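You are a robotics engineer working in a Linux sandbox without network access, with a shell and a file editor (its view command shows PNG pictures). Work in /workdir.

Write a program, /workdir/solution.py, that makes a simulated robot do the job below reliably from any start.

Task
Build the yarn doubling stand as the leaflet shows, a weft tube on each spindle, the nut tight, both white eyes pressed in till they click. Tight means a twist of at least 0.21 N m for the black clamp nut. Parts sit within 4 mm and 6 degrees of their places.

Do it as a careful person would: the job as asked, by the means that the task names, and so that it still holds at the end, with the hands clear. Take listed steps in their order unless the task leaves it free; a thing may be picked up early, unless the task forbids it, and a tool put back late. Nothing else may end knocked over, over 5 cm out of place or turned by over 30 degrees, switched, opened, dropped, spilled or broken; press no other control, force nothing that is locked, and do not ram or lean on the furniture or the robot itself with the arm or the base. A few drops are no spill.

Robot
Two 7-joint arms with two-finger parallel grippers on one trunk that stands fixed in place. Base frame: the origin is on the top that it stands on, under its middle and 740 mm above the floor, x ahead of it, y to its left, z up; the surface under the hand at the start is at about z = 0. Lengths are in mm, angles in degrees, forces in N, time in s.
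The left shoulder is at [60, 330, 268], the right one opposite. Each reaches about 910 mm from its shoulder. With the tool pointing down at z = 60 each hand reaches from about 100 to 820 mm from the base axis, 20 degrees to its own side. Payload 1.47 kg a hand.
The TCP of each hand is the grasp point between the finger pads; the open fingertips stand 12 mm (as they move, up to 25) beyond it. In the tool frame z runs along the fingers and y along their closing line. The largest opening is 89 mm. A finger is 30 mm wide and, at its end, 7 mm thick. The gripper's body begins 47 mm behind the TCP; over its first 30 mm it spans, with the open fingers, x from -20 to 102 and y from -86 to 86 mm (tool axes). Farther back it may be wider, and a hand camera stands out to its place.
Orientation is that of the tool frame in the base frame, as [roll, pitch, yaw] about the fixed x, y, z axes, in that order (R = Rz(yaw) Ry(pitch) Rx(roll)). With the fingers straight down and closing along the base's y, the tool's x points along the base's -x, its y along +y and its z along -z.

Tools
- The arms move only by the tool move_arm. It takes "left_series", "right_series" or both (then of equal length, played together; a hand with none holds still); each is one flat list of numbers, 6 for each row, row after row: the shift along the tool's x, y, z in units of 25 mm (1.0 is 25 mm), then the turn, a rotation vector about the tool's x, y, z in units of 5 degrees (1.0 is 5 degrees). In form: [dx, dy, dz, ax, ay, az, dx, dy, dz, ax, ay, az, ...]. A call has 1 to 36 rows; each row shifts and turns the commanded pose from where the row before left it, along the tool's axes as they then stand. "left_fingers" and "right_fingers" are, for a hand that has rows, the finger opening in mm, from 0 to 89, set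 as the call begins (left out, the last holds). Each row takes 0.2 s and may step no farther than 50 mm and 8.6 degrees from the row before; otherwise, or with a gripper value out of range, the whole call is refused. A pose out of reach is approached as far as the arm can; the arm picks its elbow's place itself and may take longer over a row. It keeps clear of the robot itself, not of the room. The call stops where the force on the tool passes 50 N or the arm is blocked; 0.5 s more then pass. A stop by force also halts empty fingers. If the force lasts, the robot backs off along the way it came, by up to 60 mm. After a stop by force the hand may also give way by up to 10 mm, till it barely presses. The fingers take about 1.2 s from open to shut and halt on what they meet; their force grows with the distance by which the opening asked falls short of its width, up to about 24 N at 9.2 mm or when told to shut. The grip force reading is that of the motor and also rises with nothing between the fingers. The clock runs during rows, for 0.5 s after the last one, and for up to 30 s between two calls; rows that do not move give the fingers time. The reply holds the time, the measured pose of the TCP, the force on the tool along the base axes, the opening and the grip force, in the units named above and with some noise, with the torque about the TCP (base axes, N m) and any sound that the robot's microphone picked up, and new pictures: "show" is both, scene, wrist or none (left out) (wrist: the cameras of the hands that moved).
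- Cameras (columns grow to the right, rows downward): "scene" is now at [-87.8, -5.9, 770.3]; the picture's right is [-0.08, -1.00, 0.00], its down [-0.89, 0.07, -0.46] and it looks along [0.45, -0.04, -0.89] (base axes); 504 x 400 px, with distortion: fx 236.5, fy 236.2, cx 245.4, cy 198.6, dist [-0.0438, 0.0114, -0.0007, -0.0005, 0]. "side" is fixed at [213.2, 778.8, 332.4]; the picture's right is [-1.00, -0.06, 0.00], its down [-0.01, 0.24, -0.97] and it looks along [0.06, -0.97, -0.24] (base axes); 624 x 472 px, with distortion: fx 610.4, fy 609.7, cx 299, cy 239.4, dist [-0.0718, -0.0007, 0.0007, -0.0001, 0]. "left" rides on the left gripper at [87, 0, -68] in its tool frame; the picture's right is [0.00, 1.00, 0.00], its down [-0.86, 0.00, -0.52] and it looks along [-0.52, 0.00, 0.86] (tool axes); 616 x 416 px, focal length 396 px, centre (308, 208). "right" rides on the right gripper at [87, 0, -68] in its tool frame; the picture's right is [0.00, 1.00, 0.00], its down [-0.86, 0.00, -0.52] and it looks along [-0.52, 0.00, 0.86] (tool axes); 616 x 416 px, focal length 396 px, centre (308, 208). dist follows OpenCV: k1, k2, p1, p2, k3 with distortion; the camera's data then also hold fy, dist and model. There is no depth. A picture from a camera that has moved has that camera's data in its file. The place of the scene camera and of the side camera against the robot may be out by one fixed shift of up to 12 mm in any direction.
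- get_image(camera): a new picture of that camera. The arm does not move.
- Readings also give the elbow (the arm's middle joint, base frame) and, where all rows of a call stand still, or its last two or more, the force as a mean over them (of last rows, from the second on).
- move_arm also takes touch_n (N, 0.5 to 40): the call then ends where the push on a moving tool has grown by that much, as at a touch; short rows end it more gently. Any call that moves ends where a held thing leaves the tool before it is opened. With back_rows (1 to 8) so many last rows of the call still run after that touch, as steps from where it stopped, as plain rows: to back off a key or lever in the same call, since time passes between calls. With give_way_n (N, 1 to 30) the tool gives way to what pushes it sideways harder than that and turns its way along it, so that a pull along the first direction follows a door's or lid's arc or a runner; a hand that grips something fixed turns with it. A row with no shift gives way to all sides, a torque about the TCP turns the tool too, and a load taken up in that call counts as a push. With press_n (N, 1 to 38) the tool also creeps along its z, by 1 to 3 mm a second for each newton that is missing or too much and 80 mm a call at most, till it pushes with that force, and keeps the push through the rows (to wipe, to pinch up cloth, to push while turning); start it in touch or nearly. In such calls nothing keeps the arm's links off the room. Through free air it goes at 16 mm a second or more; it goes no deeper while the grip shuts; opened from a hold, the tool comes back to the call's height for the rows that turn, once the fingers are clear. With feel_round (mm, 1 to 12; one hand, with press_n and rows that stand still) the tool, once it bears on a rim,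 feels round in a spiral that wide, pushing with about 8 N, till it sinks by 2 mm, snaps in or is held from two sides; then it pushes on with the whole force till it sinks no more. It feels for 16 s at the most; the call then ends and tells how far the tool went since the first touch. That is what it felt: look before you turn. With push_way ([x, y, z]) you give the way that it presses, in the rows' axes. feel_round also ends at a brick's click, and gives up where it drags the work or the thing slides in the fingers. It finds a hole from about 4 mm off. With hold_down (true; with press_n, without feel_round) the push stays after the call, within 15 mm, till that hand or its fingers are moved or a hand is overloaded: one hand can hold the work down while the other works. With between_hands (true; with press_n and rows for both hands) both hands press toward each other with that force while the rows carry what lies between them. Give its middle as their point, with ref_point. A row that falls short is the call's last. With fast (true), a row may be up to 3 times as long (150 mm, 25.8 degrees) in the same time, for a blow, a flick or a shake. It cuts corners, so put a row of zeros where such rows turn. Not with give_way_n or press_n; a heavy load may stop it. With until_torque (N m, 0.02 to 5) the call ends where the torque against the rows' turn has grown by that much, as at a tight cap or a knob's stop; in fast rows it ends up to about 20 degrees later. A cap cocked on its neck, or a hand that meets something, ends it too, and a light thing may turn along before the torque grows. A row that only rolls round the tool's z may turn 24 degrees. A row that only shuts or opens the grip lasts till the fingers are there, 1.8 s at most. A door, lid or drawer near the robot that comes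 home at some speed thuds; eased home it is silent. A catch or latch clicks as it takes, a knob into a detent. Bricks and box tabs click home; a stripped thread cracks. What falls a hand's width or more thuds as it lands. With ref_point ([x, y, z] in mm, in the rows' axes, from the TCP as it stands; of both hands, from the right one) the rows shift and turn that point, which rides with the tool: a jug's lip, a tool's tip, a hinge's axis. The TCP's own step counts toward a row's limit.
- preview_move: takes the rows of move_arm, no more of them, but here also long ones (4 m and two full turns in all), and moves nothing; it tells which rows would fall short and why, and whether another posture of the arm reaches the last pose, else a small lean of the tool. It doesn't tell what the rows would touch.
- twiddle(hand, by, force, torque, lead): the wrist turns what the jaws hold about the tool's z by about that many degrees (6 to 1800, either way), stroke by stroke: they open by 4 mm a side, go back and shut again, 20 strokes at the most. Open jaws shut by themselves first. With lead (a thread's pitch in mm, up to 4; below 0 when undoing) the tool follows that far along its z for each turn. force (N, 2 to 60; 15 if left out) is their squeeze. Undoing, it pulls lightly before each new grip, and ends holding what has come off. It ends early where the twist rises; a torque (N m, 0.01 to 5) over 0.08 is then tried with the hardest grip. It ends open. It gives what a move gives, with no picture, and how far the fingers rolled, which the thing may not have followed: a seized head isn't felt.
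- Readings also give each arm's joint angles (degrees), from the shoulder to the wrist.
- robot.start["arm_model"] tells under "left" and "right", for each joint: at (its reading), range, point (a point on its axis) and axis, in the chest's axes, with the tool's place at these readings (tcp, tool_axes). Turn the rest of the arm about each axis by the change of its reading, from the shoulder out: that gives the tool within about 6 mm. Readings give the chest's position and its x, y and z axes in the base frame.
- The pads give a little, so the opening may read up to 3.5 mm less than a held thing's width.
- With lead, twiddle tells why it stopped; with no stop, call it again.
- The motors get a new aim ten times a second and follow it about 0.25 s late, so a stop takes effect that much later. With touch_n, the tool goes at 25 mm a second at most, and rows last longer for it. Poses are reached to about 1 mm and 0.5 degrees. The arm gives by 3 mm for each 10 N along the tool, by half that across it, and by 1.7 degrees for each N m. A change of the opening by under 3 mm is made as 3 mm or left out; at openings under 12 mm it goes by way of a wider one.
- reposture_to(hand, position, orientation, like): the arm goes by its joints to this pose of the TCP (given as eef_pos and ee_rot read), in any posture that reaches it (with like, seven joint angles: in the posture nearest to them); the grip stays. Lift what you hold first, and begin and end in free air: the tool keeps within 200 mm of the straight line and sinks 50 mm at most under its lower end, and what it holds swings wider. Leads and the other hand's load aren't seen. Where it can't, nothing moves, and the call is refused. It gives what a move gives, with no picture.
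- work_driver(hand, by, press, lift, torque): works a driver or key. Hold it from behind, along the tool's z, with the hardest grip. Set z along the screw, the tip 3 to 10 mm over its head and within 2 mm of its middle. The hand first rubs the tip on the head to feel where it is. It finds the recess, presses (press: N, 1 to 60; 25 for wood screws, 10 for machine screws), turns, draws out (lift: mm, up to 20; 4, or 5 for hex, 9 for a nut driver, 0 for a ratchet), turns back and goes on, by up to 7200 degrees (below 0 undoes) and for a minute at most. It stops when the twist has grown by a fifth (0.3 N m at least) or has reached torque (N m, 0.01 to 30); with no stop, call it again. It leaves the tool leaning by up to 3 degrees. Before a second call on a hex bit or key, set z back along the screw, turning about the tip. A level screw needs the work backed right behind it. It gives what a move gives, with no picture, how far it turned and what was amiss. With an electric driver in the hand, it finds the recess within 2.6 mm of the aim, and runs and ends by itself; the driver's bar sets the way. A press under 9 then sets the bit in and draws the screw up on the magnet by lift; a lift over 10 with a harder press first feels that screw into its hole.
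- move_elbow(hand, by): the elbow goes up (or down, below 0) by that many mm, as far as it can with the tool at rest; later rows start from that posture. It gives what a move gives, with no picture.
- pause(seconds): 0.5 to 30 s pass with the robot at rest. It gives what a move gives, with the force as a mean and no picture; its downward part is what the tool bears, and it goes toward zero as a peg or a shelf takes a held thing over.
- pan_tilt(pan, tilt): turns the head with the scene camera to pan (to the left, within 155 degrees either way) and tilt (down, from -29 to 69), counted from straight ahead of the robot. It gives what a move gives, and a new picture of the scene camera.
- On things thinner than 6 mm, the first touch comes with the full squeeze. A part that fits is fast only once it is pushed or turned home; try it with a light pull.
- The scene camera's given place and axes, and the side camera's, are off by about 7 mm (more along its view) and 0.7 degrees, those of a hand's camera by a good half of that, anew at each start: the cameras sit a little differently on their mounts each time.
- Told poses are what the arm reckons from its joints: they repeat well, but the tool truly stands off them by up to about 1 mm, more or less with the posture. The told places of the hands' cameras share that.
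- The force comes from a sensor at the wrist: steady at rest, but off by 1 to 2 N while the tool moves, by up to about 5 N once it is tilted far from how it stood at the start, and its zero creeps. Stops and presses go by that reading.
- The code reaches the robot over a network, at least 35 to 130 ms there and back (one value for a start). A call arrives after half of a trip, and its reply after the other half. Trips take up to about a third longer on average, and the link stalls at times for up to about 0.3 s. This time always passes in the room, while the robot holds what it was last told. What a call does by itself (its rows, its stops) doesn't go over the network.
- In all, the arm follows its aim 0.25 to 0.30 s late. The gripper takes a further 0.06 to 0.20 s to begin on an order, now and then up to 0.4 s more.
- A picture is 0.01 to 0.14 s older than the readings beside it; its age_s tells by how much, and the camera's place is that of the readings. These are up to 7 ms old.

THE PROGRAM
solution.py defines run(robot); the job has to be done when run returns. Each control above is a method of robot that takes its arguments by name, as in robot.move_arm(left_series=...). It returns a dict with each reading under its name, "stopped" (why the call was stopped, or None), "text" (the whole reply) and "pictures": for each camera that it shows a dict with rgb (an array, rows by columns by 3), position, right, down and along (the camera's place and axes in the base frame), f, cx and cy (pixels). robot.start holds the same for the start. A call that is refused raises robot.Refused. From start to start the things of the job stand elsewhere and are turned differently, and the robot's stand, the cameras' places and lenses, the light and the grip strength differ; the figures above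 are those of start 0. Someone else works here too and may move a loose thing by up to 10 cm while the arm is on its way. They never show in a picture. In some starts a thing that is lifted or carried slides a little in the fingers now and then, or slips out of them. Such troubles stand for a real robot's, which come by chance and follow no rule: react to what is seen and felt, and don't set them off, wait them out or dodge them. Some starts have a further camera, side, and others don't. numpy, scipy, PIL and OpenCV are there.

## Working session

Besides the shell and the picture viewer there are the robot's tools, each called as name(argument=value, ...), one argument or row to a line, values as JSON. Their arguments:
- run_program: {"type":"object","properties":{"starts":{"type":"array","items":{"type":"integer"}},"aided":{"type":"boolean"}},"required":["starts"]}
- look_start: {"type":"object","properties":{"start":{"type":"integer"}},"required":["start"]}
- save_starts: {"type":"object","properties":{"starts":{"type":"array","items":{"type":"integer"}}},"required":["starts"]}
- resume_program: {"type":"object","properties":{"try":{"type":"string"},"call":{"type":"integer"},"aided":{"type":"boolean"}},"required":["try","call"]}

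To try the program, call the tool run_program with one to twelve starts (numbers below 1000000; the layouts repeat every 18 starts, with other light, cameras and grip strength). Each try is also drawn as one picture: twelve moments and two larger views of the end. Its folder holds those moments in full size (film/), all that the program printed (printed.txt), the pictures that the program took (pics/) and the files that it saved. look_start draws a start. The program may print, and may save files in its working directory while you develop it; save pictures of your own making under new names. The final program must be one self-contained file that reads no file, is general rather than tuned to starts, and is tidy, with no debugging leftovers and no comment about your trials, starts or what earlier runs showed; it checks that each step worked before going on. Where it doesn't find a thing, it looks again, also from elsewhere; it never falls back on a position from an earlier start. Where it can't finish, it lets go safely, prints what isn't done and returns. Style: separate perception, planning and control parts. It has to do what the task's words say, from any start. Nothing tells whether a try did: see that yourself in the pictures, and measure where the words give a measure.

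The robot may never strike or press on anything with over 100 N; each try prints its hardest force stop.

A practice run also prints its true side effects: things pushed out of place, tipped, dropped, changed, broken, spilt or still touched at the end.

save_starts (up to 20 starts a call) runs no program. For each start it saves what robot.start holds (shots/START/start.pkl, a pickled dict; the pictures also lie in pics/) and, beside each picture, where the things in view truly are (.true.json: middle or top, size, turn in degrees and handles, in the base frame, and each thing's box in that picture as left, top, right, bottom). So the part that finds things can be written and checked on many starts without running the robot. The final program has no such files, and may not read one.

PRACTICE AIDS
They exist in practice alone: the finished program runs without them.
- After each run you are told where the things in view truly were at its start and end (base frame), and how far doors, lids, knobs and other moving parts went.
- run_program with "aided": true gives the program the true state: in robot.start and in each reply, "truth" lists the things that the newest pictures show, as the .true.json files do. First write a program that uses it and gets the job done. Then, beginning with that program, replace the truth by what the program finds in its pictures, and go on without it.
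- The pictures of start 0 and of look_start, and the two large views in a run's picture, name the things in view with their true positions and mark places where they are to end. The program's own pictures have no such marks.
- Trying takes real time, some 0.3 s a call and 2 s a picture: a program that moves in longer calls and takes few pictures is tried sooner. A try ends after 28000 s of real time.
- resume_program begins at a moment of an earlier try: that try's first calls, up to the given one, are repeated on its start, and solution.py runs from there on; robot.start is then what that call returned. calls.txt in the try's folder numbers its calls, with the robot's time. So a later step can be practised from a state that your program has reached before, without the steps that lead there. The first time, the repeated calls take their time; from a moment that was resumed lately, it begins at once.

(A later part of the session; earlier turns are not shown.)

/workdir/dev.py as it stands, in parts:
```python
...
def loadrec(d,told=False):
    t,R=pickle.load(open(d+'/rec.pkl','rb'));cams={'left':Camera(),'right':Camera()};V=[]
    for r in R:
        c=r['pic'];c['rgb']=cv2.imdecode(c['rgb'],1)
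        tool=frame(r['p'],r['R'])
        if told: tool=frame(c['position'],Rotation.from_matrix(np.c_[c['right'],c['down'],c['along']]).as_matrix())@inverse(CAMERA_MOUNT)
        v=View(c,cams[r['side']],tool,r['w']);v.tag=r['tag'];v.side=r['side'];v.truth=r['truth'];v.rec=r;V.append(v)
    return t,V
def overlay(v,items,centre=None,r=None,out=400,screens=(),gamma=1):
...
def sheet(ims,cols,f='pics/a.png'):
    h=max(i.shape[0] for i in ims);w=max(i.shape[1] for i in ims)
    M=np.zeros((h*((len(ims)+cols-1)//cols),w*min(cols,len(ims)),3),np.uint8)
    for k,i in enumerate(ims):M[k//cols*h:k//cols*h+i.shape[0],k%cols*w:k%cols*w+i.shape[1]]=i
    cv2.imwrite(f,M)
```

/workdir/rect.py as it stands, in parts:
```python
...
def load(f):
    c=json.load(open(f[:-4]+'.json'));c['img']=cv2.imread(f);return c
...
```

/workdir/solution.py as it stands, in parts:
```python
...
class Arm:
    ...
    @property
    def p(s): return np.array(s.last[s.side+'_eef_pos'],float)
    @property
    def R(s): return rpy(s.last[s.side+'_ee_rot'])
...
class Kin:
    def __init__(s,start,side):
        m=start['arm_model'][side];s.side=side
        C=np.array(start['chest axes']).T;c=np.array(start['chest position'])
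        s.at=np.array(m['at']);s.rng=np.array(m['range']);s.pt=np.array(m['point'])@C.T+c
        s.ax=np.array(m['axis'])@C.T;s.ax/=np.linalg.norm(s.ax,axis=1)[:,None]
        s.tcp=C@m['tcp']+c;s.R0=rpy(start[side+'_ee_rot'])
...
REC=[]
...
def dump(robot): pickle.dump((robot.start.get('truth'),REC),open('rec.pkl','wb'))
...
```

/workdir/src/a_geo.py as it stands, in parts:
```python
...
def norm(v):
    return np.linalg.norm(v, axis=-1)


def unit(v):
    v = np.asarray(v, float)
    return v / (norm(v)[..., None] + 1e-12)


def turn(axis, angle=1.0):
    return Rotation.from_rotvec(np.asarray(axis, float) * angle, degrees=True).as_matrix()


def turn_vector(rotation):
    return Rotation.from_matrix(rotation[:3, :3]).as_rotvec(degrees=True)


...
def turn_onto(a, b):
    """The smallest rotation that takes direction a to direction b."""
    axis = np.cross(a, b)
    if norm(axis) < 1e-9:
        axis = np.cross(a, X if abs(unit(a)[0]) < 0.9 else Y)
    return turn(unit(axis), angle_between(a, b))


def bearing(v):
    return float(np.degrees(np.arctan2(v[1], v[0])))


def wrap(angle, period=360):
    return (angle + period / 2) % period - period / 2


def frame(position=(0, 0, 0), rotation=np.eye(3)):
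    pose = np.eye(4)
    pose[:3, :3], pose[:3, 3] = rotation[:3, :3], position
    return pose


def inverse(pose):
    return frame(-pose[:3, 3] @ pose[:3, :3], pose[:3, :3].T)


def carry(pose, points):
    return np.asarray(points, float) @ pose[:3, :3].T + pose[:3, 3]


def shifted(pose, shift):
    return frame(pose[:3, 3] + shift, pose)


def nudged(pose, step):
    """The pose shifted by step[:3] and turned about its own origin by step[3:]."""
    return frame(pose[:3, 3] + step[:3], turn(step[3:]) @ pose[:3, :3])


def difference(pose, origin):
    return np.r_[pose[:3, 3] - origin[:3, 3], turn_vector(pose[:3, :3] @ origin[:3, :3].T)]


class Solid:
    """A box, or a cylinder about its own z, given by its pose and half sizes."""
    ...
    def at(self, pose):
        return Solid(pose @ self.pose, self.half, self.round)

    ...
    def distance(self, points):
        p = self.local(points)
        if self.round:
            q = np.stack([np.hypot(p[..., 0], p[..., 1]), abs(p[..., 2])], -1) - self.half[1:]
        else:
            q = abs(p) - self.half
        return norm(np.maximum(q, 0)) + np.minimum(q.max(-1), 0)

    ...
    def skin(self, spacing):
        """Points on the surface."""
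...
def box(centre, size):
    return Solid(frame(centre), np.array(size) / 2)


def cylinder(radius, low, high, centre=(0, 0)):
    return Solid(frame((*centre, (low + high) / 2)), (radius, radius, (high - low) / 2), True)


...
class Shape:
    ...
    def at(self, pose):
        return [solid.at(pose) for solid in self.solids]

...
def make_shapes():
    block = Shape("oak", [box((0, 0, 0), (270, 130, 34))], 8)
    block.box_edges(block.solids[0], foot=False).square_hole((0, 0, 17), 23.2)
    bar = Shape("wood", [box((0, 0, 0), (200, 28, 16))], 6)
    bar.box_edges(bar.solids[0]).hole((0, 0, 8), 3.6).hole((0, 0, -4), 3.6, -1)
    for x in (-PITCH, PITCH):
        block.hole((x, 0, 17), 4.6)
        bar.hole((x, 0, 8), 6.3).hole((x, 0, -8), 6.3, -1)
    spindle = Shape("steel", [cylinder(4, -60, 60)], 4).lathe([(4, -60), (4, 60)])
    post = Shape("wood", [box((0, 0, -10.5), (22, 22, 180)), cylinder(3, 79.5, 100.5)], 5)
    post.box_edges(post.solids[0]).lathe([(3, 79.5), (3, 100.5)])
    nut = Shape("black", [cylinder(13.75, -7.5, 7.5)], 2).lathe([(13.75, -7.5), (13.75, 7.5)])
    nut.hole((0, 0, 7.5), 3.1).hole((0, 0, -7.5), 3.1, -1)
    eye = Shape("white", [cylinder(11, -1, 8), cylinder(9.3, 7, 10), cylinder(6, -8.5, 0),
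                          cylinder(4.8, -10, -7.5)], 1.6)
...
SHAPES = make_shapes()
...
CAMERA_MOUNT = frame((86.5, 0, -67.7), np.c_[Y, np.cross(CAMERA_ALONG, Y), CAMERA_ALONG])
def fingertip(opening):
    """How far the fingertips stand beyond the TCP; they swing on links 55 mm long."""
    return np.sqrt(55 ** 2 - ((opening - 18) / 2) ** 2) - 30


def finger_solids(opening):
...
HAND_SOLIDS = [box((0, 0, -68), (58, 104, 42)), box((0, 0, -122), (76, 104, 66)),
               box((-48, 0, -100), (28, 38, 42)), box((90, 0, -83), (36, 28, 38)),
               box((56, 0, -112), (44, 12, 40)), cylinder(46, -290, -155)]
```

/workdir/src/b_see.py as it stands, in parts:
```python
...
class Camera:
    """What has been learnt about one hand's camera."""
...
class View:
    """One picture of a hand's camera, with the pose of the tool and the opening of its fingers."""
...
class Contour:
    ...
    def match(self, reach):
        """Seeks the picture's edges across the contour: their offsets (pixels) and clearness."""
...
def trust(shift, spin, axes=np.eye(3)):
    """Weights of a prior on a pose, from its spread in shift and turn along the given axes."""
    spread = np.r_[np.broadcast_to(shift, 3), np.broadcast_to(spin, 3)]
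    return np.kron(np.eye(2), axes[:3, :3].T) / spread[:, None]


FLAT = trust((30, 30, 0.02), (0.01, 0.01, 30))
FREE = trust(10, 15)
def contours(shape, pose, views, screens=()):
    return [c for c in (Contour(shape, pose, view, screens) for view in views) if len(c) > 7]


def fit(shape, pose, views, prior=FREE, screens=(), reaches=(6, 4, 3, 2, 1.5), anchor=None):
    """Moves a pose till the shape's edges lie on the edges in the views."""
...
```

```bash
cd /workdir; sed -i 's/square_hole((0, 0, 17), 23.2)/square_hole((0, 0, 17), 22.8)/; s/block.hole((x, 0, 17), 4.6)/block.hole((x, 0, 17), 4.3)/' src/a_geo.py
cat >> src/b_see.py <<'E'


def calibrate(camera, block, views, screens=()):
    """Finds the camera's true mount from views of the block; gives the block's pose and the misfit."""
    mount, start, step = camera.mount, block, np.zeros(12)
    prior = np.r_[[0.25] * 3, [2] * 3, 0, 0, 5, 20, 20, 0]
    for reach in (14, 10, 6, 3, 2, 1.5):
        matched = [c.match(reach) for c in contours(SHAPES["block"], block, views, screens)]

        def misfit(x):
            trial, pose = nudged(mount, x[:6]), nudged(start, x[6:])
            return np.concatenate([c.misfit(pose, c.view.tool @ trial) * np.sqrt(c.clearness)
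                                   for c in matched] + [x * prior])

        result = least_squares(misfit, step, loss="soft_l1", f_scale=0.2 * reach)
        step = result.x
        camera.mount, block = nudged(mount, step[:6]), nudged(start, step[6:])
    return block, np.median(abs(result.fun))
E
cat > src/c_plan.py <<'E'


# ======================================================================================
# Planning
# ======================================================================================

def tool_down(yaw, lean=0.0):
    """Fingers down with the camera toward yaw; a lean tips the wrist away from the camera."""
    return turn(Z, yaw) @ turn(Y, -lean) @ np.diag([1.0, -1.0, -1.0])


class Kinematics:
    """One arm's joints, from the model that the robot tells."""

    def __init__(self, start, side):
        model = start["arm_model"][side]
        chest = frame(start["chest position"], np.array(start["chest axes"]).T)
        self.rest, self.limits = np.array(model["at"]), np.array(model["range"])
        self.points = carry(chest, model["point"])
        self.axes = unit(np.array(model["axis"]) @ chest[:3, :3].T)
        self.tool = reported_pose(start, side)
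        self.shoulder = self.points[0]

    def chain(self, joints):
        """The tool's pose, and a point and the axis of each joint."""
        turns = turn(self.axes * (joints - self.rest)[:, None])
        rotation, shift, points, axes = np.eye(3), np.zeros(3), [], []
        for step, point, axis in zip(turns, self.points, self.axes):
            points.append(rotation @ point + shift)
            axes.append(rotation @ axis)
            rotation = rotation @ step
            shift = points[-1] - rotation @ point
        return frame(shift, rotation) @ self.tool, np.array(points), np.array(axes)

    def heading(self, point):
        return bearing(np.asarray(point) - self.shoulder)

    def posture(self, pose):
        """Joint angles that reach a pose with the elbow up and room to spare, or None."""
        heading = self.heading(carry(pose, (0, 0, -245)))
        outward = turn(Z, heading) @ X
        forearm = unit(outward - 0.8 * Z)
        aside, under = pose[:3, 2] @ np.cross(Z, outward), pose[:3, 2] @ unit(-0.8 * outward - Z)
        roll = bearing((under, aside)) if pose[:3, 2] @ forearm < 0.95 else 0
        mirror = np.sign(self.axes[0, 2])
        joints, free = np.array([heading * mirror, -20, 0, 140, -roll * mirror, 60, 0.0]), [0, 1, 3, 4, 5, 6]
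        tool, _, axes = self.chain(joints)
        left = tool[:3, :3].T @ pose[:3, :3]
        twist = bearing((left[0, 0] + left[1, 1], left[1, 0] - left[0, 1]))
        joints[6] = twist * np.sign(axes[6] @ tool[:3, 2])
        for _ in range(30):
            tool, points, axes = self.chain(joints)
            error = difference(pose, tool) * (1, 1, 1, 3.5, 3.5, 3.5)
            if norm(error) < 0.3:
                joints[[4, 6]] = wrap(joints[[4, 6]])
                room = np.minimum(joints - self.limits[:, 0], self.limits[:, 1] - joints)
                return joints if (room > (10, 5, 10, 3, 10, 5, 12)).all() else None
            slopes = np.c_[np.cross(axes, tool[:3, 3] - points), 200 * axes][free]
            step = np.degrees(np.linalg.solve(slopes @ slopes.T + 20 * np.eye(6), slopes @ error))
            joints[free] += step * min(1, 25 / abs(step).max())
        return None

    def links(self, joints):
        """Cylinders round the upper arm, the forearm and the wrist."""
        points, solids = self.chain(joints)[1], []
        for a, b, radius in ((1, 3, 70), (3, 4, 65), (4, 6, 55)):
            way = points[b] - points[a]
            solids.append(Solid(frame(points[a] + way / 2, turn_onto(Z, way)),
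                                (radius, radius, norm(way) / 2 + 40), True))
        return solids


def reported_pose(reply, side):
    rotation = Rotation.from_euler("xyz", reply[side + "_ee_rot"], degrees=True).as_matrix()
    return frame(reply[side + "_eef_pos"], rotation)


class Body:
    """Points on a hand and its load in the tool's frame, each with the gap that it has to keep."""

    HAND = np.vstack([solid.skin(13) for solid in HAND_SOLIDS])

    def __init__(self, opening, load=None, spare=0.0):
        fingers = finger_solids(opening)
        self.groups = [(np.vstack([s.skin(5) for s in fingers[0:2] + fingers[4:6]]), 0.8 + spare),
                       (np.vstack([s.skin(11) for s in fingers[2:4] + fingers[6:8]]), 4 + spare),
                       (self.HAND, 7 + spare)]
        if load is not None:
            self.groups.append((load, 0.8 + spare))
        self.balls = [(p.mean(0), norm(p - p.mean(0)).max()) for p, _ in self.groups]

    def room(self, pose, obstacles, enough=6.0):
        """The least gap to the obstacles beyond what is needed; negative where it is too small."""
        for (points, gap), (middle, radius) in zip(self.groups, self.balls):
            points, middle = carry(pose, points), carry(pose, middle)
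            for solid in obstacles:
                if solid.distance(middle) < radius + gap + enough:
                    enough = min(enough, solid.distance(points).min() - gap)
                    if enough < 0:
                        return enough
        return enough

    def clears(self, poses, obstacles):
        return all(self.room(pose, obstacles, 0.0) >= 0 for pose in poses)


def leg(start, goal, step=40.0, twist=None):
    """Poses along a straight line; twist picks the way round for the turn about the tool's z."""
    swing = turn_onto(start[:3, 2], goal[:3, 2])
    roll = bearing((swing @ start[:3, :3]).T @ goal[:3, 0])
    if twist is not None:
        roll = twist + wrap(roll - twist)
    shift, swing = goal[:3, 3] - start[:3, 3], turn_vector(swing)
    count = int(np.ceil(max(norm(shift) / step, (norm(swing) + abs(roll)) / 8, 1)))
    return [frame(start[:3, 3] + s * shift, turn(swing, s) @ start[:3, :3] @ turn(Z, s * roll))
            for s in np.linspace(0, 1, count + 1)[1:]]


def route(kinematics, joints, start, goal, body, obstacles):
    """A clear way for the tool, straight or over the top, or None."""
    end = kinematics.posture(goal)
    if end is None:
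        return None
    twist = (end[6] - joints[6]) * np.sign(kinematics.axes[6] @ kinematics.tool[:3, 2])
    top = max(start[2, 3], goal[2, 3])
    for height in [None, *np.arange(top, max(top + 1, 470), 30)]:
        if height is None:
            path = leg(start, goal, 30, twist)
        else:
            up, over = (shifted(pose, (height - pose[2, 3]) * Z) for pose in (start, goal))
            path = leg(start, up, 30) + leg(up, over, 30, twist) + leg(over, goal, 30)
        if body.clears(path[1:-2], obstacles):
            return path
    return None
E
cat > src/d_control.py <<'E'


# ======================================================================================
# Control
# ======================================================================================

class Setback(Exception):
    """A step did not work out."""


class Hand:
    """One arm with its gripper and camera."""

    def __init__(self, robot, side):
        self.robot, self.side, self.reply = robot, side, robot.start
        self.kinematics, self.camera = Kinematics(robot.start, side), Camera()
        self.aim = self.pose

    def reading(self, name):
        return np.array(self.reply[f"{self.side}_{name}"], float)

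    @property
    def pose(self):
        return reported_pose(self.reply, self.side)

    @property
    def opening(self):
        return float(self.reading("width"))

    @property
    def joints(self):
        return self.reading("joint angles")

    def follow(self, path, fingers=None, **options):
        """Moves through the poses; tells whether something stopped the hand."""
        if fingers is not None:
            options[self.side + "_fingers"] = float(np.clip(fingers, 0, 89))
        for first in range(0, len(path), 36):
            rows = []
            for pose in path[first:first + 36]:
                step, self.aim = inverse(self.aim) @ pose, pose
                rows += [*(step[:3, 3] / 25), *(turn_vector(step) / 5)]
            options[self.side + "_series"] = [float(value) for value in rows]
            self.reply = self.robot.move_arm(**options)
            lag = difference(self.pose, self.aim)
            astray = norm(lag[:3]) > 3 + 0.35 * norm(self.reading("ft_force")) or norm(lag[3:]) > 3
            if self.reply["stopped"] or astray:
                self.aim = self.pose
                return True
        return False

    def move(self, goal, step=30.0, **options):
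        return self.follow(leg(self.aim, goal, step), **options)

    def wait(self, rows=1, **options):
        return self.follow([self.aim] * rows, **options)

    def settle(self, goal, point=(0, 0, 0), within=0.2):
        """Brings a point of the tool's frame exactly over its place, against the joints' friction."""
        self.follow(leg(self.aim, goal, 10) + [goal])
        for _ in range(5):
            error = (carry(goal, point) - carry(self.pose, point)) * (1, 1, 0)
            if norm(error) < within:
                break
            self.move(shifted(self.aim, 0.8 * error))

    def reposture(self, pose):
        joints = self.kinematics.posture(pose)
        angles = Rotation.from_matrix(pose[:3, :3]).as_euler("xyz", degrees=True)
        self.reply = self.robot.reposture_to(hand=self.side, position=pose[:3, 3].tolist(),
                                             orientation=angles.tolist(), like=joints.tolist())
        self.aim = self.pose if self.reply["stopped"] else pose

    def look(self):
        self.wait(2, show="wrist")
        return View(self.reply["pictures"][self.side], self.camera, self.pose, self.opening)
E
cat > harness.py <<'E'


# ---------------- development harness ----------------
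import pickle, time, sys, traceback
np.set_printoptions(suppress=True,precision=2,linewidth=200)
_f=open('log.txt','w');REC=[];TAG=['']
def log(*a): print(*a,file=_f,flush=True)
KIND={'dark oak block':'block','steel spindle':'spindle','orange weft tube':'orange tube','purple weft tube':'purple tube','square post':'post','guide bar':'bar','black clamp nut':'nut','white thread eye':'eye','fittings board':'fittings board','weft board':'weft board'}
def tposes(truth):
    o=[]
    for t in truth or []:
        if t['name'] in KIND:
            k=KIND[t['name']];c=np.array(t['centre'],float)
            if 'board' in k:c[2]=0
            elif t['tilt'] in (0,180): c[2]=np.mean(t['foot_top_z'])
            o.append((k,frame(c,turn(Z,t['yaw'])@turn(X,180 if t['tilt']>170 else 0)),t['tilt']))
    return o
class Spy:
    def __init__(s,r): s.r=r;s.start=r.start;s.Refused=r.Refused;s.n=0;s.truth=r.start.get('truth');s.keys=set(r.start);globals()['SPY']=s
    def __getattr__(s,name):
        def f(**k):
            try:o=getattr(s.r,name)(**k)
            except s.Refused as e: log('   #REFUSED',name,e);raise
            s.n+=1;s.truth=o.get('truth',s.truth)
            sd=k.get('hand') or ('left' if 'left_series' in k else 'right')
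            a={x:(len(v)//6 if 'series' in x else v) for x,v in k.items() if x not in('like','orientation','position','hand','show')}
            ex={x:v for x,v in o.items() if x not in s.keys and 'allow' not in x and x!='truth'}
            a=' '.join(f"{x.split('_',1)[-1] if x.startswith(sd) else x}={np.round(v,2) if not isinstance(v,str) else v}" for x,v in a.items())
            if sd+'_eef_pos' in o: log('   #%d'%s.n,o['time_s'],sd[0],name if name!='move_arm' else '',a,o[sd+'_eef_pos'],'F',o[sd+'_ft_force'],'w',o[sd+'_width'],(o['stopped'] or '').split('; the commanded')[0],ex or '','|T',o[sd+'_ft_torque'],o[sd+'_ee_rot'],np.round(o[sd+'_joint angles']).astype(int))
            else: log('   #%d'%s.n,name,o['text'][:200])
            return o
        return f
_look=Hand.look
def _spy_look(self,*a,**k):
    v=_look(self,*a,**k);c=dict(self.reply['pictures'][self.side]);c['rgb']=cv2.imencode('.png',c['rgb'])[1]
    v.index=len(REC);log('   view',v.index,self.side,TAG[0])
    REC.append(dict(pic=c,tag=TAG[0],side=self.side,p=v.tool[:3,3],R=v.tool[:3,:3],w=v.opening,truth=SPY.truth,mount=self.camera.mount,call=SPY.n))
    return v
Hand.look=_spy_look
def tlog(*kinds): log('TRUTH',[(t['name'].split()[-1],t['centre'],t['yaw'],t['tilt'],t['foot_top_z']) for t in SPY.truth or [] if KIND.get(t['name']) in kinds])
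_run=run
def run(robot):
    try:_run(Spy(robot))
    except Exception: log(traceback.format_exc());raise
    finally: pickle.dump((robot.start.get('truth'),REC),open('rec.pkl','wb'))
E
cat > exp1.py <<'E'
W={}
def obstacles(skip=()):
    return [box((300,0,-50),(2000,2000,100)),cylinder(55,0,330,(60,330)),cylinder(55,0,330,(60,-330))]+[s for n,(k,p) in W.items() if n not in skip for s in SHAPES[k].at(p)]
def travel(h,goal,load=None,skip=()):
    path=route(h.kinematics,h.joints,h.aim,goal,Body(h.opening,load,4),obstacles(skip))
    if path is None: raise Setback('no route')
    if h.follow(path): log('TRAVEL STOPPED')
def views(h,pt,n=2,up=75,skip=(),lean=0):
    out=[];az=h.kinematics.heading(pt);used=[]
    for up in (up,up+50,up+110,up+170):
      for d in (45,-45,90,-90,0,135,-135):
        p=frame(pt+up*Z,tool_down(az+d,lean))
        if len(out)<n and all(abs(d-u)>60 for u in used) and Body(89,None,4).room(p,obstacles())>0 and h.kinematics.posture(p) is not None:
            travel(h,p);out.append(h.look());used.append(d)
    return out
def setup(robot):
    H={s:Hand(robot,s) for s in('left','right')}
    for s,sg in (('left',1),('right',-1)): H[s].reposture(frame((340,sg*390,330),tool_down(0,20)))
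    SPY.get_image(camera='scene')
    for k,p,t in tposes(SPY.truth): W[k+('2' if k in W else '')]=(k,p)
    for s,sg in (('left',1),('right',-1)):
        h=H[s];TAG[0]='survey';h.look()
        for y in (230,20): travel(h,frame((340,sg*y,330),tool_down(0,20)));v=h.look()
        B=[p for k,p,t in tposes(SPY.truth) if k=='block'][0];vs=[v];TAG[0]='calib'
        az=h.kinematics.heading(B[:3,3])
        for d,z,l in ((115,150,0),(-115,150,0),(0,150,22),(0,70,0)):
            travel(h,frame(B[:3,3]+z*Z,tool_down(az+d,l)));vs.append(h.look())
        B,m=calibrate(h.camera,B,vs);log('calib',difference(h.camera.mount,CAMERA_MOUNT),m);W['block']=('block',B)
        travel(h,frame((340,sg*390,330),tool_down(0,0)))
    return H
GR={'spindle':(8,28),'orange tube':(48,2.5),'purple tube':(48,2.5),'post':(22,47.5),'bar':(28,-5),'nut':(27,-4),'eye':(22,0)}
def pick(h,name):
    k,P=W[name];TAG[0]='see '+name;sh=SHAPES[k];w,tip=GR[k]
    h.wait(fingers=89)
    vs=views(h,carry(P,(0,0,sh.half[2]*.7)))
    P=fit(sh,P,vs,FREE if 'tube' in k else trust(3,1),obstacles([name]),(12,10,8,6,4,3,2,1.5) if 'tube' in k else (4,3,2,1.5));log('seen',name,difference(P,W[name][1]))
    best=None
    for a in range(0,360,{'post':90,'bar':180}.get(k,15)):
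        g=P@frame((0,0,tip+fingertip(w)),tool_down(a));q=h.kinematics.posture(g)
        if q is None:continue
        c=min(Body(o).room(g,obstacles([name])) for o in (w,w+12))
        if c>0 and(best is None or c-abs(q[6])/30>best[0]):best=(c-abs(q[6])/30,g)
    g=best[1];h.wait(fingers=w+12)
    travel(h,g@frame((0,0,-(sh.half[2]-tip+15))));h.settle(h.aim);h.move(g,5,touch_n=5);h.settle(g);h.wait(fingers=0);h.wait(2)
    hold=inverse(h.pose)@P;log('hold',hold[:3,3],hold[:3,2])
    TAG[0]='held '+name;h.look()
    h.move(shifted(h.aim,40*Z),5);v=h.look()
    del W[name]
    return k,refit(h,k,hold,v)
def refit(h,k,hold,v):
    P=fit(SHAPES[k],v.tool@hold,[v],trust((1,1,.3),(1,2,1),v.tool),(),(5,3,2,1.5));n=inverse(v.tool)@P
    log('inhand',difference(n,hold));tlog(k);return n
def hover(h,k,hold,seat,up):
    c=[]
    for a in range(0,360,{'post':90,'bar':180}.get(k,15)):
        g=shifted(seat,up*Z)@frame(rotation=turn(Z,a))@inverse(hold);q=h.kinematics.posture(g)
        if q is not None and Body(h.opening+12).room(shifted(g,-up*Z),obstacles()[:3]+SHAPES['block'].at(W['block'][1]))>0:c.append((abs(q[6]),a,g))
    _,a,g=min(c,key=lambda x:x[0]);travel(h,g,carry(hold,SHAPES[k].skin));return frame(rotation=turn(Z,a))
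def level(P): return frame(P[:3,3],turn_onto(P[:3,2],Z)@P[:3,:3])
def put(h,name,k,hold,on,rel,engage,final=8):
    TAG[0]='put '+name
    seat=level(W[on][1]@rel);spin=hover(h,k,hold,seat,engage+25);v=h.look();hold=refit(h,k,hold,v)
    if on in('block','bar'):
        B=fit(SHAPES[on],W[on][1],[v],FLAT,SHAPES[k].at(v.tool@hold)+obstacles([on]));log('target',difference(B,W[on][1]));W[on]=(on,B);seat=level(B@rel)
    g=seat@spin@inverse(hold);tip=carry(hold,(0,0,-SHAPES[k].half[2]))
    h.settle(shifted(g,(engage+2.5)*Z),tip);log('err',carry(h.pose,tip)-seat[:3,3]);h.look()
    st=h.move(shifted(h.aim,-8*Z),.7,touch_n=2.5);log('AT',carry(h.pose,tip),carry(h.pose,tip)-seat[:3,3])
    if st:
        h.look();h.wait(10,press_n=9,feel_round=2.5);h.aim=h.pose;log('AT',carry(h.pose,tip),carry(h.pose,tip)-seat[:3,3]);hold=refit(h,k,hold,h.look())
    h.move(shifted(h.aim,-(engage+5)*Z),2 if engage<40 else 4,touch_n=final);log('END',carry(h.pose,tip));hold=refit(h,k,hold,h.look())
    W[name]=(k,h.pose@hold)
def leave(h,name):
    k,P=W[name];TAG[0]='done '+name
    h.wait(fingers=h.opening+14);h.move(shifted(h.aim,70*Z),10);h.wait(fingers=89)
    vs=views(h,carry(P,(0,0,SHAPES[k].half[2]*.7)));Q=fit(SHAPES[k],P,vs,trust(3,2),obstacles([name]));log('left',name,Q[:3,3],Q[:3,2]*57,difference(Q,P));tlog(k,'block','post');W[name]=(k,Q)
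def run(robot):
    H=setup(robot);L,R=H['left'],H['right']
    for n,x in (('spindle',80),('spindle2',-80)):
        k,hold=pick(L,n);put(L,n,k,hold,'block',frame((x,0,17-26+60)),26);leave(L,n)
    for n,on in (('orange tube','spindle'),('purple tube','spindle2')):
        k,hold=pick(L,n);top=carry(W[on][1],(0,0,60));put(L,n,k,hold,on,inverse(W[on][1])@frame((*top[:2],34+37.5)),top[2]-34);leave(L,n)
    travel(L,frame((340,390,330),tool_down(0,0)))
    k,hold=pick(R,'post');put(R,k,k,hold,'block',frame((0,0,17-26+100.5)),26);leave(R,k)
    pickle.dump((W,L.camera.mount,R.camera.mount),open('state.pkl','wb'))
    k,hold=pick(R,'bar');put(R,k,k,hold,'post',frame((0,0,100.5-24+8)),24);leave(R,k)
    for n in ('nut','eye','eye2'):
        TAG[0]='see '+n;views(R,W[n][1][:3,3],3,45)
    pickle.dump((W,L.camera.mount,R.camera.mount),open('state.pkl','wb'))
E
cat src/[a-d]_*.py exp1.py harness.py > solution.py
cat > t2.py <<'E'
exec(open('dev.py').read())
st=pickle.load(open('shots/4/start.pkl','rb'))
for s,sg in (('left',1),('right',-1)):
    K=Kinematics(st,s);t=time.time()
    for p in (frame((300,0,100),tool_down(0)),frame((200,sg*330,30),tool_down(0,-25)),frame((330,0,250),turn(X,-sg*90)@tool_down(0)),frame((330,0,250),tool_down(-sg*90,90)),frame((330,0,150),tool_down(-sg*90,45))):
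        print(p[:3,2],K.posture(p))
    print(time.time()-t)
E
python3 t2.py
```

```text
[ 0.  0. -1.] [ 53.93   0.24   0.   140.07   0.07  39.68  53.82]
[-0.42  0.   -0.91] [ -0.04 -17.8    0.   172.71   0.01  50.11  -0.09]
[ 0. -1. -0.] [ 19.74 -10.19   0.   158.34 106.97  79.78 -59.72]
[ 0. -1. -0.] [  19.77  -10.29    0.    158.35  106.94   79.68 -149.64]
[ 0.   -0.71 -0.71] [  41.67  -11.13    0.    151.83   80.85   32.36 -117.75]
0.007975339889526367
[ 0.  0. -1.] [ 53.96   0.2    0.   140.08   0.07  39.71  53.9 ]
[-0.42  0.   -0.91] [ -0.01 -17.97   0.   172.78   0.05  50.21  -0.05]
[ 0.  1. -0.] [ 19.76 -10.3    0.   158.42 107.03  79.75 -59.72]
[ 0.  1. -0.] [  19.78  -10.32    0.    158.41  107.     79.68 -149.68]
[ 0.    0.71 -0.71] [  41.68  -11.2     0.    151.89   80.9    32.33 -117.75]
0.006934165954589844
```

run_program(
  starts=[4],
  aided=true,
)

```text
start 4: the program crashed; ended at 217 s after 119 calls; force stops 0; side effects: none; picture: runs/006_start4/film.png
truly, at the start (base frame, mm): dark oak block middle [303.0, -36.0, 17.0], turned 122.0 degrees; steel spindle middle [414.0, 270.0, 68.0], turned -94.0 degrees; orange weft tube middle [271.0, 307.0, 41.0], turned 12.0 degrees; steel spindle middle [408.0, 190.0, 68.0], turned -94.0 degrees; purple weft tube middle [361.0, 303.0, 44.0], turned 56.0 degrees; square post middle [445.0, -359.0, 109.0], turned -89.0 degrees; guide bar middle [368.0, -265.0, 14.0], turned 1.0 degrees; black clamp nut middle [355.0, -361.0, 14.0], turned 82.0 degrees; white thread eye middle [239.0, -344.0, 10.0], turned 161.0 degrees; white thread eye middle [352.0, -320.0, 16.0], turned -87.0 degrees; weft board middle [366.0, 233.0, 14.0], turned -94.0 degrees; fittings board middle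 [369.0, -320.0, 13.0], turned -89.0 degrees; doubling stand leaflet middle [606.0, -45.0, 133.0], turned -89.0 degrees; blue towel middle [290.0, 516.0, 26.0], its own corners [[234.0, 430.0, 9.0], [267.0, 485.0, 1.0], [325.0, 600.0, 1.0], [230.0, 480.0, 14.0]], 16% lying open
truly, at the end (base frame, mm): dark oak block middle [303.0, -36.0, 17.0], turned 122.0 degrees; steel spindle middle [261.0, 32.0, 72.0], turned -138.0 degrees; orange weft tube middle [271.0, 307.0, 41.0], turned 12.0 degrees; steel spindle middle [345.0, -104.0, 72.0], turned -133.0 degrees; purple weft tube middle [361.0, 303.0, 44.0], turned 56.0 degrees; square post middle [445.0, -359.0, 109.0], turned -89.0 degrees; guide bar middle [368.0, -265.0, 14.0], turned 1.0 degrees; black clamp nut middle [355.0, -361.0, 14.0], turned 82.0 degrees; white thread eye middle [239.0, -344.0, 10.0], turned 161.0 degrees; white thread eye middle [352.0, -320.0, 16.0], turned -87.0 degrees; weft board middle [366.0, 233.0, 14.0], turned -94.0 degrees; blue towel middle [290.0, 516.0, 26.0], its own corners [[234.0, 430.0, 9.0], [267.0, 485.0, 1.0], [325.0, 600.0, 1.0], [230.0, 480.0, 14.0]], 16% lying open; fittings board middle [369.0, -320.0, 13.0], turned -89.0 degrees
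Traceback (most recent call last):
  File "solution.py", line 786, in run
    try:_run(Spy(robot))
        ~~~~^^^^^^^^^^^^
  File "solution.py", line 736, in run
    k,hold=pick(L,n);top=carry(W[on][1],(0,0,60));put(L,n,k,hold,on,inverse(W[on][1])@frame((*top[:2],34+37.5)),top[2]-34);leave(L,n)
           ~~~~^^^^^
  File "solution.py", line 698, in pick
    g=best[1];h.wait(fingers=w+12)
      ~~~~^^^
TypeError: 'NoneType' object is not subscriptable
```

```bash
cd /workdir; d=$(ls -d runs/*|tail -1); grep -vE '^   (view|#)' $d/log.txt | cut -c1-230 | head -70; grep -E 'stopp|\{|feel' $d/log.txt | sed 's/|T.*//' | cut -c1-330 | head -20
```

```text
calib [ 4.34  4.36 -2.95 -0.13 -0.04 -0.07] 0.24674277981073528
calib [ 4.02  1.84 -3.46 -0.39 -0.44 -0.31] 0.14233429014439475
seen spindle [-0.5  -0.01 -1.46 -0.15  0.31  0.  ]
hold [-0.12 -0.06 52.96] [ 0. -0. -1.]
inhand [-0.57 -0.17 -0.05 -0.2   1.09  0.  ]
TRUTH [('spindle', [413.0, 270.0, 108.0], -94.0, 0, [48.0, 168.0]), ('spindle', [408.0, 190.0, 68.0], -94.0, 0, [8.0, 128.0])]
inhand [-0.57  0.06 -0.04  0.15 -1.26  0.  ]
TRUTH [('spindle', [260.0, 32.0, 121.0], -148.0, 1, [60.0, 181.0]), ('spindle', [408.0, 190.0, 68.0], -94.0, 0, [8.0, 128.0])]
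target [ 0.19 -0.45 -0.   -0.   -0.   -0.26]
err [ -0.05  -0.16 -31.75]
AT [260.82  31.7   32.52] [ -0.12   0.03 -35.55]
AT [260.37  30.88  31.32] [ -0.56  -0.79 -36.75]
inhand [-0.82 -0.34 -0.08  0.    0.31 -0.  ]
TRUTH [('spindle', [260.0, 31.0, 94.0], -144.0, 1, [34.0, 154.0]), ('spindle', [408.0, 190.0, 68.0], -94.0, 0, [8.0, 128.0])]
END [259.66  32.28  30.52]
inhand [-0.3   0.16 -0.03 -0.02 -0.11  0.  ]
TRUTH [('spindle', [259.0, 32.0, 94.0], -144.0, 0, [34.0, 154.0]), ('spindle', [408.0, 190.0, 68.0], -94.0, 0, [8.0, 128.0])]
left spindle [257.37  33.06  93.26] [ 0.15 -0.03 57.  ] [-0.54 -1.23  2.23  0.26  0.24 -0.  ]
TRUTH [('block', [303.0, -36.0, 17.0], 122.0, 0, [0.0, 34.0]), ('spindle', [261.0, 32.0, 72.0], -138.0, 0, [12.0, 132.0]), ('spindle', [408.0, 190.0, 68.0], -94.0, 0, [8.0, 128.0]), ('post', [445.0, -359.0, 109.0], -89.0, 0, [8.0,
seen spindle2 [-0.06  0.2   0.33  0.07  0.07  0.  ]
hold [ 0.24 -0.41 52.77] [-0.01  0.01 -1.  ]
inhand [-0.77  0.16 -0.06 -0.33  0.17  0.  ]
TRUTH [('spindle', [261.0, 32.0, 72.0], -138.0, 0, [12.0, 132.0]), ('spindle', [408.0, 190.0, 108.0], -94.0, 0, [48.0, 168.0])]
inhand [-0.13  0.15 -0.02 -0.13 -0.09  0.  ]
TRUTH [('spindle', [261.0, 32.0, 72.0], -138.0, 0, [12.0, 132.0]), ('spindle', [345.0, -104.0, 119.0], -133.0, 1, [58.0, 179.0])]
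target [ 0.31  0.45 -0.    0.    0.   -0.02]
err [  0.18  -0.07 -31.32]
AT [ 344.28 -103.23   28.22] [ -1.02   0.79 -39.81]
END [ 344.98 -104.13   12.42]
inhand [-0.12 -0.07 -0.01  0.28 -0.12 -0.  ]
TRUTH [('spindle', [261.0, 32.0, 72.0], -138.0, 0, [12.0, 132.0]), ('spindle', [345.0, -104.0, 72.0], -133.0, 1, [12.0, 132.0])]
left spindle2 [ 345.16 -104.06   70.48] [-0.05 -0.11 57.  ] [-0.08  0.02 -1.95 -0.16 -0.04 -0.  ]
TRUTH [('block', [303.0, -36.0, 17.0], 122.0, 0, [0.0, 34.0]), ('spindle', [261.0, 32.0, 72.0], -138.0, 0, [12.0, 132.0]), ('spindle', [345.0, -104.0, 72.0], -133.0, 0, [12.0, 132.0]), ('post', [445.0, -359.0, 109.0], -89.0, 0, [8
seen orange tube [  0.18   0.4    0.55  -0.46 -11.17  -4.43]
Traceback (most recent call last):
  File "solution.py", line 786, in run
    try:_run(Spy(robot))
        ~~~~^^^^^^^^^^^^
  File "solution.py", line 736, in run
    k,hold=pick(L,n);top=carry(W[on][1],(0,0,60));put(L,n,k,hold,on,inverse(W[on][1])@frame((*top[:2],34+37.5)),top[2]-34);leave(L,n)
           ~~~~^^^^^
  File "solution.py", line 698, in pick
    g=best[1];h.wait(fingers=w+12)
      ~~~~^^^
TypeError: 'NoneType' object is not subscriptable

   #4 7.9 l  series=2 [340.2, 390.4, 329.6] F [0.6, 0.6, 1.1] w 88.9  {'left_mean force': [0.55, 0.47, 0.9], 'right_mean force': [0.02, -0.07, 0.02]} 
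   #6 10.9 l  series=2 [340.1, 229.8, 329.8] F [0.7, 0.6, 0.7] w 88.9  {'left_mean force': [0.55, 0.51, 0.8], 'right_mean force': [-0.01, -0.11, 0.05]} 
   #8 14.0 l  series=2 [339.6, 19.9, 329.7] F [0.3, 0.3, 1.0] w 88.9  {'left_mean force': [0.55, 0.52, 0.79], 'right_mean force': [-0.01, -0.11, 0.04]} 
   #10 17.8 l  series=2 [303.0, -36.1, 166.8] F [0.2, -0.1, 0.1] w 88.9  {'left_mean force': [0.07, -0.01, 0.15], 'right_mean force': [-0.01, -0.11, 0.07]} 
   #12 25.3 l  series=2 [302.6, -36.4, 166.8] F [-0.1, 0.2, -0.1] w 88.9  {'left_mean force': [-0.05, 0.0, -0.04], 'right_mean force': [0.03, -0.11, 0.05]} 
   #14 30.6 l  series=2 [303.1, -36.4, 166.6] F [0.3, -0.6, 0.2] w 88.9  {'left_mean force': [0.33, -0.54, 0.22], 'right_mean force': [0.03, -0.12, 0.04]} 
   #16 33.0 l  series=2 [303.2, -35.5, 86.8] F [-0.1, 0.0, -0.1] w 88.9  {'left_mean force': [-0.05, -0.13, 0.01], 'right_mean force': [0.03, -0.15, -0.06]} 
   #18 38.3 r  series=2 [340.0, -390.1, 329.9] F [0.1, -0.2, -0.1] w 88.9  {'left_mean force': [0.06, -0.11, 0.02], 'right_mean force': [0.04, -0.1, -0.03]} 
   #20 41.3 r  series=2 [339.7, -229.6, 330.0] F [0.3, -0.1, -0.2] w 88.9  {'left_mean force': [0.05, -0.11, 0.02], 'right_mean force': [0.37, -0.13, -0.19]} 
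   #22 44.5 r  series=2 [340.1, -19.9, 330.0] F [0.0, -0.2, -0.2] w 88.9  {'left_mean force': [0.02, -0.07, 0.0], 'right_mean force': [0.08, -0.1, -0.18]} 
   #24 51.0 r  series=2 [303.4, -36.2, 166.6] F [0.2, 0.0, 0.2] w 88.9  {'left_mean force': [0.07, -0.06, -0.02], 'right_mean force': [0.11, -0.1, 0.29]} 
   #26 58.6 r  series=2 [303.7, -36.0, 166.3] F [-0.2, 0.0, 0.0] w 88.9  {'left_mean force': [-0.02, -0.15, -0.03], 'right_mean force': [-0.19, -0.06, 0.08]} 
   #28 63.9 r  series=2 [303.3, -36.1, 166.8] F [0.2, 0.3, -0.2] w 88.9  {'left_mean force': [0.01, -0.17, 0.04], 'right_mean force': [0.21, 0.26, -0.09]} 
   #30 66.3 r  series=2 [303.0, -36.0, 87.0] F [-0.1, -0.4, -0.1] w 88.9  {'left_mean force': [0.0, -0.1, -0.02], 'right_mean force': [-0.09, -0.3, 0.0]} 
   #32 70.9 l  fingers=89.0 series=1 [339.4, 390.3, 330.2] F [0.0, -0.1, 0.0] w 88.9  {'left_mean force': [0.02, -0.16, -0.06], 'right_mean force': [-0.02, 0.27, -0.08]} 
   #34 74.0 l  series=2 [413.3, 269.8, 185.0] F [-0.1, -0.1, 0.3] w 88.9  {'left_mean force': [0.08, -0.16, 0.08], 'right_mean force': [-0.01, 0.23, -0.08]} 
   #36 78.2 l  series=2 [413.6, 270.1, 185.4] F [0.1, -0.3, -0.2] w 88.9  {'left_mean force': [-0.07, -0.14, -0.02], 'right_mean force': [0.03, 0.21, -0.09]} 
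   #37 80.2 l  fingers=20.0 series=1 [413.6, 270.1, 185.4] F [-0.1, -0.1, 0.1] w 19.6  {'left_mean force': [-0.13, -0.14, -0.04], 'right_mean force': [0.01, 0.21, -0.09]} 
   #39 83.3 l  series=2 [413.3, 270.4, 166.0] F [0.0, -0.2, -0.1] w 19.6  {'left_mean force': [0.02, -0.32, -0.03], 'right_mean force': [-0.01, 0.15, -0.12]} 
   #46 91.3 l  series=2 [412.8, 270.5, 119.4] F [-0.1, 0.1, 0.0] w 19.6  {'left_mean force': [-0.18, -0.02, 0.07], 'right_mean force': [-0.02, 0.13, -0.1]} 
```

```bash
cd /workdir; sed -i "s/and 'allow' not in x and x!='truth'/and 'allow' not in x and 'mean force' not in x and x!='truth'/" harness.py; d=$(ls -d runs/*|tail -1); sed "s/'left_mean force': [^]]*], 'right_mean force': [^]]*]//; s/{}//" $d/log.txt | awk '/^target/{n++} n==1' | grep -E '^   #' | head -16| cut -c1-420; echo;  sed "s/'left_mean force': [^]]*], 'right_mean force': [^]]*]//; s/{}//" $d/log.txt | awk '/^target/{n++} n==2' | grep -E '^   #' | head -7| cut -c1-200
cat > t3.py <<'E'
exec(open('dev.py').read())
t,V=loadrec('runs/006_start4')
for v in V:v.camera.mount=v.rec['mount']
print([(i,v.tag) for i,v in enumerate(V)][14:])
sheet([overlay(V[i],[],out=616) for i in (15,17,18,19,20,21)],3)
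E
python3 t3.py
```

```text
   #55 104.4 l  series=4 [260.9, 30.3, 149.4] F [0.1, -0.3, -0.5] w 7.9   |T [0.05, 0.01, 0.01] [-179.8, -0.2, -58.0] [ -9 -32  62 144  34  56 -29]
   #56 105.2 l  series=1 [261.0, 30.3, 149.5] F [0.3, -0.1, -0.7] w 7.9   |T [0.02, 0.04, 0.01] [-179.8, -0.2, -58.0] [ -9 -32  62 144  34  56 -29]
   #57 106.1 l  series=1 [261.0, 30.4, 149.5] F [0.0, -0.2, -0.6] w 7.9   |T [0.04, 0.01, 0.01] [-179.8, -0.2, -58.0] [ -9 -32  62 144  34  56 -29]
   #58 106.9 l  series=1 [262.1, 31.4, 149.3] F [-0.4, -0.1, -0.6] w 7.9   |T [0.03, -0.04, 0.01] [-179.8, -0.2, -58.0] [ -9 -32  62 144  34  56 -29]
   #59 107.8 l  series=1 [260.9, 30.3, 149.2] F [-0.1, 0.1, -0.7] w 7.9   |T [-0.01, 0.0, 0.0] [-179.7, -0.2, -58.0] [ -9 -32  62 144  34  56 -28]
   #60 108.8 l  series=2 [261.0, 30.4, 149.2] F [-0.1, 0.2, -0.6] w 7.9   |T [-0.03, -0.01, 0.01] [-179.8, -0.2, -58.0] [ -9 -32  62 144  34  56 -29]
   #61 111.2 l  touch_n=2.5 series=12 [261.0, 30.6, 145.4] F [-0.3, -0.2, 0.4] w 7.9 stopped in row 9 (left hand): the force on the tool changed by as much as was asked {'stopped in row 9 (left hand)': "the force on the tool changed by as much as was asked; the commanded pose now lies on the row's line, as far along as the tool got"} |T [0.02, -0.02, 0.01] [-179.8, -0.2, -58.0] [-10 -32  64 145  35  56 -29]
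   #62 112.2 l  series=2 [261.0, 30.6, 145.4] F [-0.3, 0.0, 0.3] w 7.9   |T [0.0, -0.03, 0.01] [-179.8, -0.2, -58.0] [-10 -32  64 145  35  56 -29]
   #63 129.5 l  press_n=9 feel_round=2.5 series=10 [259.7, 30.4, 144.2] F [0.6, -0.9, 7.6] w 7.9  {, 'the left tool went since the first touch': [-1.9, 0.6, -1.2]} |T [-0.06, -0.09, -0.01] [-179.6, -0.7, -58.0] [ -7 -30  62 146  33  54 -27]
   #64 130.5 l  series=2 [259.7, 30.5, 144.2] F [0.3, -0.9, 7.6] w 7.9   |T [-0.02, -0.11, 0.0] [-179.6, -0.6, -57.9] [ -7 -30  62 146  33  54 -27]
   #65 131.9 l  touch_n=8 series=16 [259.3, 31.3, 143.4] F [-0.1, -0.3, -0.3] w 7.9 stopped in row 3 (left hand): the force on the tool changed by as much as was asked {'stopped in row 3 (left hand)': "the force on the tool changed by as much as was asked; the commanded pose now lies on the row's line, as far along as the tool got"} |T [0.04, -0.02, 0.0] [-179.6, -0.4, -58.0] [ -7 -30  62 146  33  54 -27]
   #66 132.9 l  series=2 [258.7, 32.2, 143.8] F [0.6, -0.2, 0.2] w 7.9   |T [0.07, -0.12, 0.01] [-179.9, -0.2, -58.0] [ -7 -30  61 146  33  55 -27]
   #67 134.2 l  fingers=21.9 series=1 [258.6, 32.3, 143.7] F [-0.3, -0.1, 0.1] w 21.6   |T [0.03, -0.04, 0.0] [-179.9, -0.2, -58.0] [ -7 -30  61 146  33  55 -27]
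   #68 136.2 l  series=7 [258.8, 32.3, 214.4] F [-0.4, -0.3, -0.2] w 21.6   |T [0.03, -0.05, 0.01] [-179.9, -0.3, -57.9] [ -3 -36  52 139  30  68 -27]
   #69 138.1 l  fingers=89.0 series=1 [258.8, 32.2, 214.2] F [-0.4, -0.3, -0.1] w 88.9   |T [0.05, -0.05, 0.0] [-179.9, -0.2, -57.9] [ -3 -36  52 139  29  68 -27]
   #70 139.9 l  series=6 [257.8, 35.3, 208.5] F [0.2, -0.2, 0.3] w 88.9   |T [0.04, 0.03, 0.0] [179.9, 0.1, -11.0] [-12 -44  58 139  38  73  13]

   #98 182.0 l  series=4 [345.5, -104.0, 149.7] F [0.2, -0.1, -0.3] w 7.9   |T [0.02, 0.03, 0.02] [-180.0, 0.6, -57.8] [  2  28  62 111 -28  59  18]
   #99 182.8 l  series=1 [346.6, -105.2, 149.6] F [-0.1, -0.4, -0.3] w 7.9   |T [0.06, 0.01, 0.02] [-180.0, 0.6, -57.8] [  2  28  61 110 -28  60  18]
   #100 183.7 l  series=1 [346.5, -105.1, 149.5] F [-0.1, -0.2, -0.4] w 7.9   |T [0.04, -0.01, 0.02] [-180.0, 0.6, -57.8] [  2  28  61 110 -28  60  18]
   #101 184.5 l  series=1 [345.3, -105.1, 149.7] F [-0.3, -0.4, -0.4] w 7.9   |T [0.06, -0.03, 0.0] [-180.0, 0.6, -57.8] [  2  28  62 110 -28  60  19]
   #102 185.4 l  series=1 [346.3, -105.2, 149.4] F [-0.1, -0.3, -0.4] w 7.9   |T [0.04, 0.0, 0.01] [-180.0, 0.6, -57.8] [  2  28  61 110 -28  60  18]
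   #103 186.2 l  series=1 [346.2, -105.2, 149.4] F [0.0, -0.2, -0.2] w 7.9   |T [0.04, 0.01, 0.01] [-180.0, 0.6, -57.8] [  2  28  61 110 -28  60  18]
   #104 187.3 l  series=2 [346.2, -105.2, 149.4] F [-0.2, -0.1, -0.5] w 7.9   |T [0.02, -0.01, 0.02] [-180.0, 0.6, -57.8] [  2  28  61 110 -28  60  18]
[(14, 'see spindle'), (15, 'see spindle'), (16, 'held spindle'), (17, 'held spindle'), (18, 'put spindle'), (19, 'put spindle'), (20, 'put spindle'), (21, 'put spindle'), (22, 'put spindle'), (23, 'done spindle'), (24, 'done spindle'), (25, 'see spindle2'), (26, 'see spindle2'), (27, 'held spindle2'), (28, 'held spindle2'), (29, 'put spindle2'), (30, 'put spindle2'), (31, 'put spindle2'), (32, 'done spindle2'), (33, 'done spindle2'), (34, 'see orange tube'), (35, 'see orange tube')]
```

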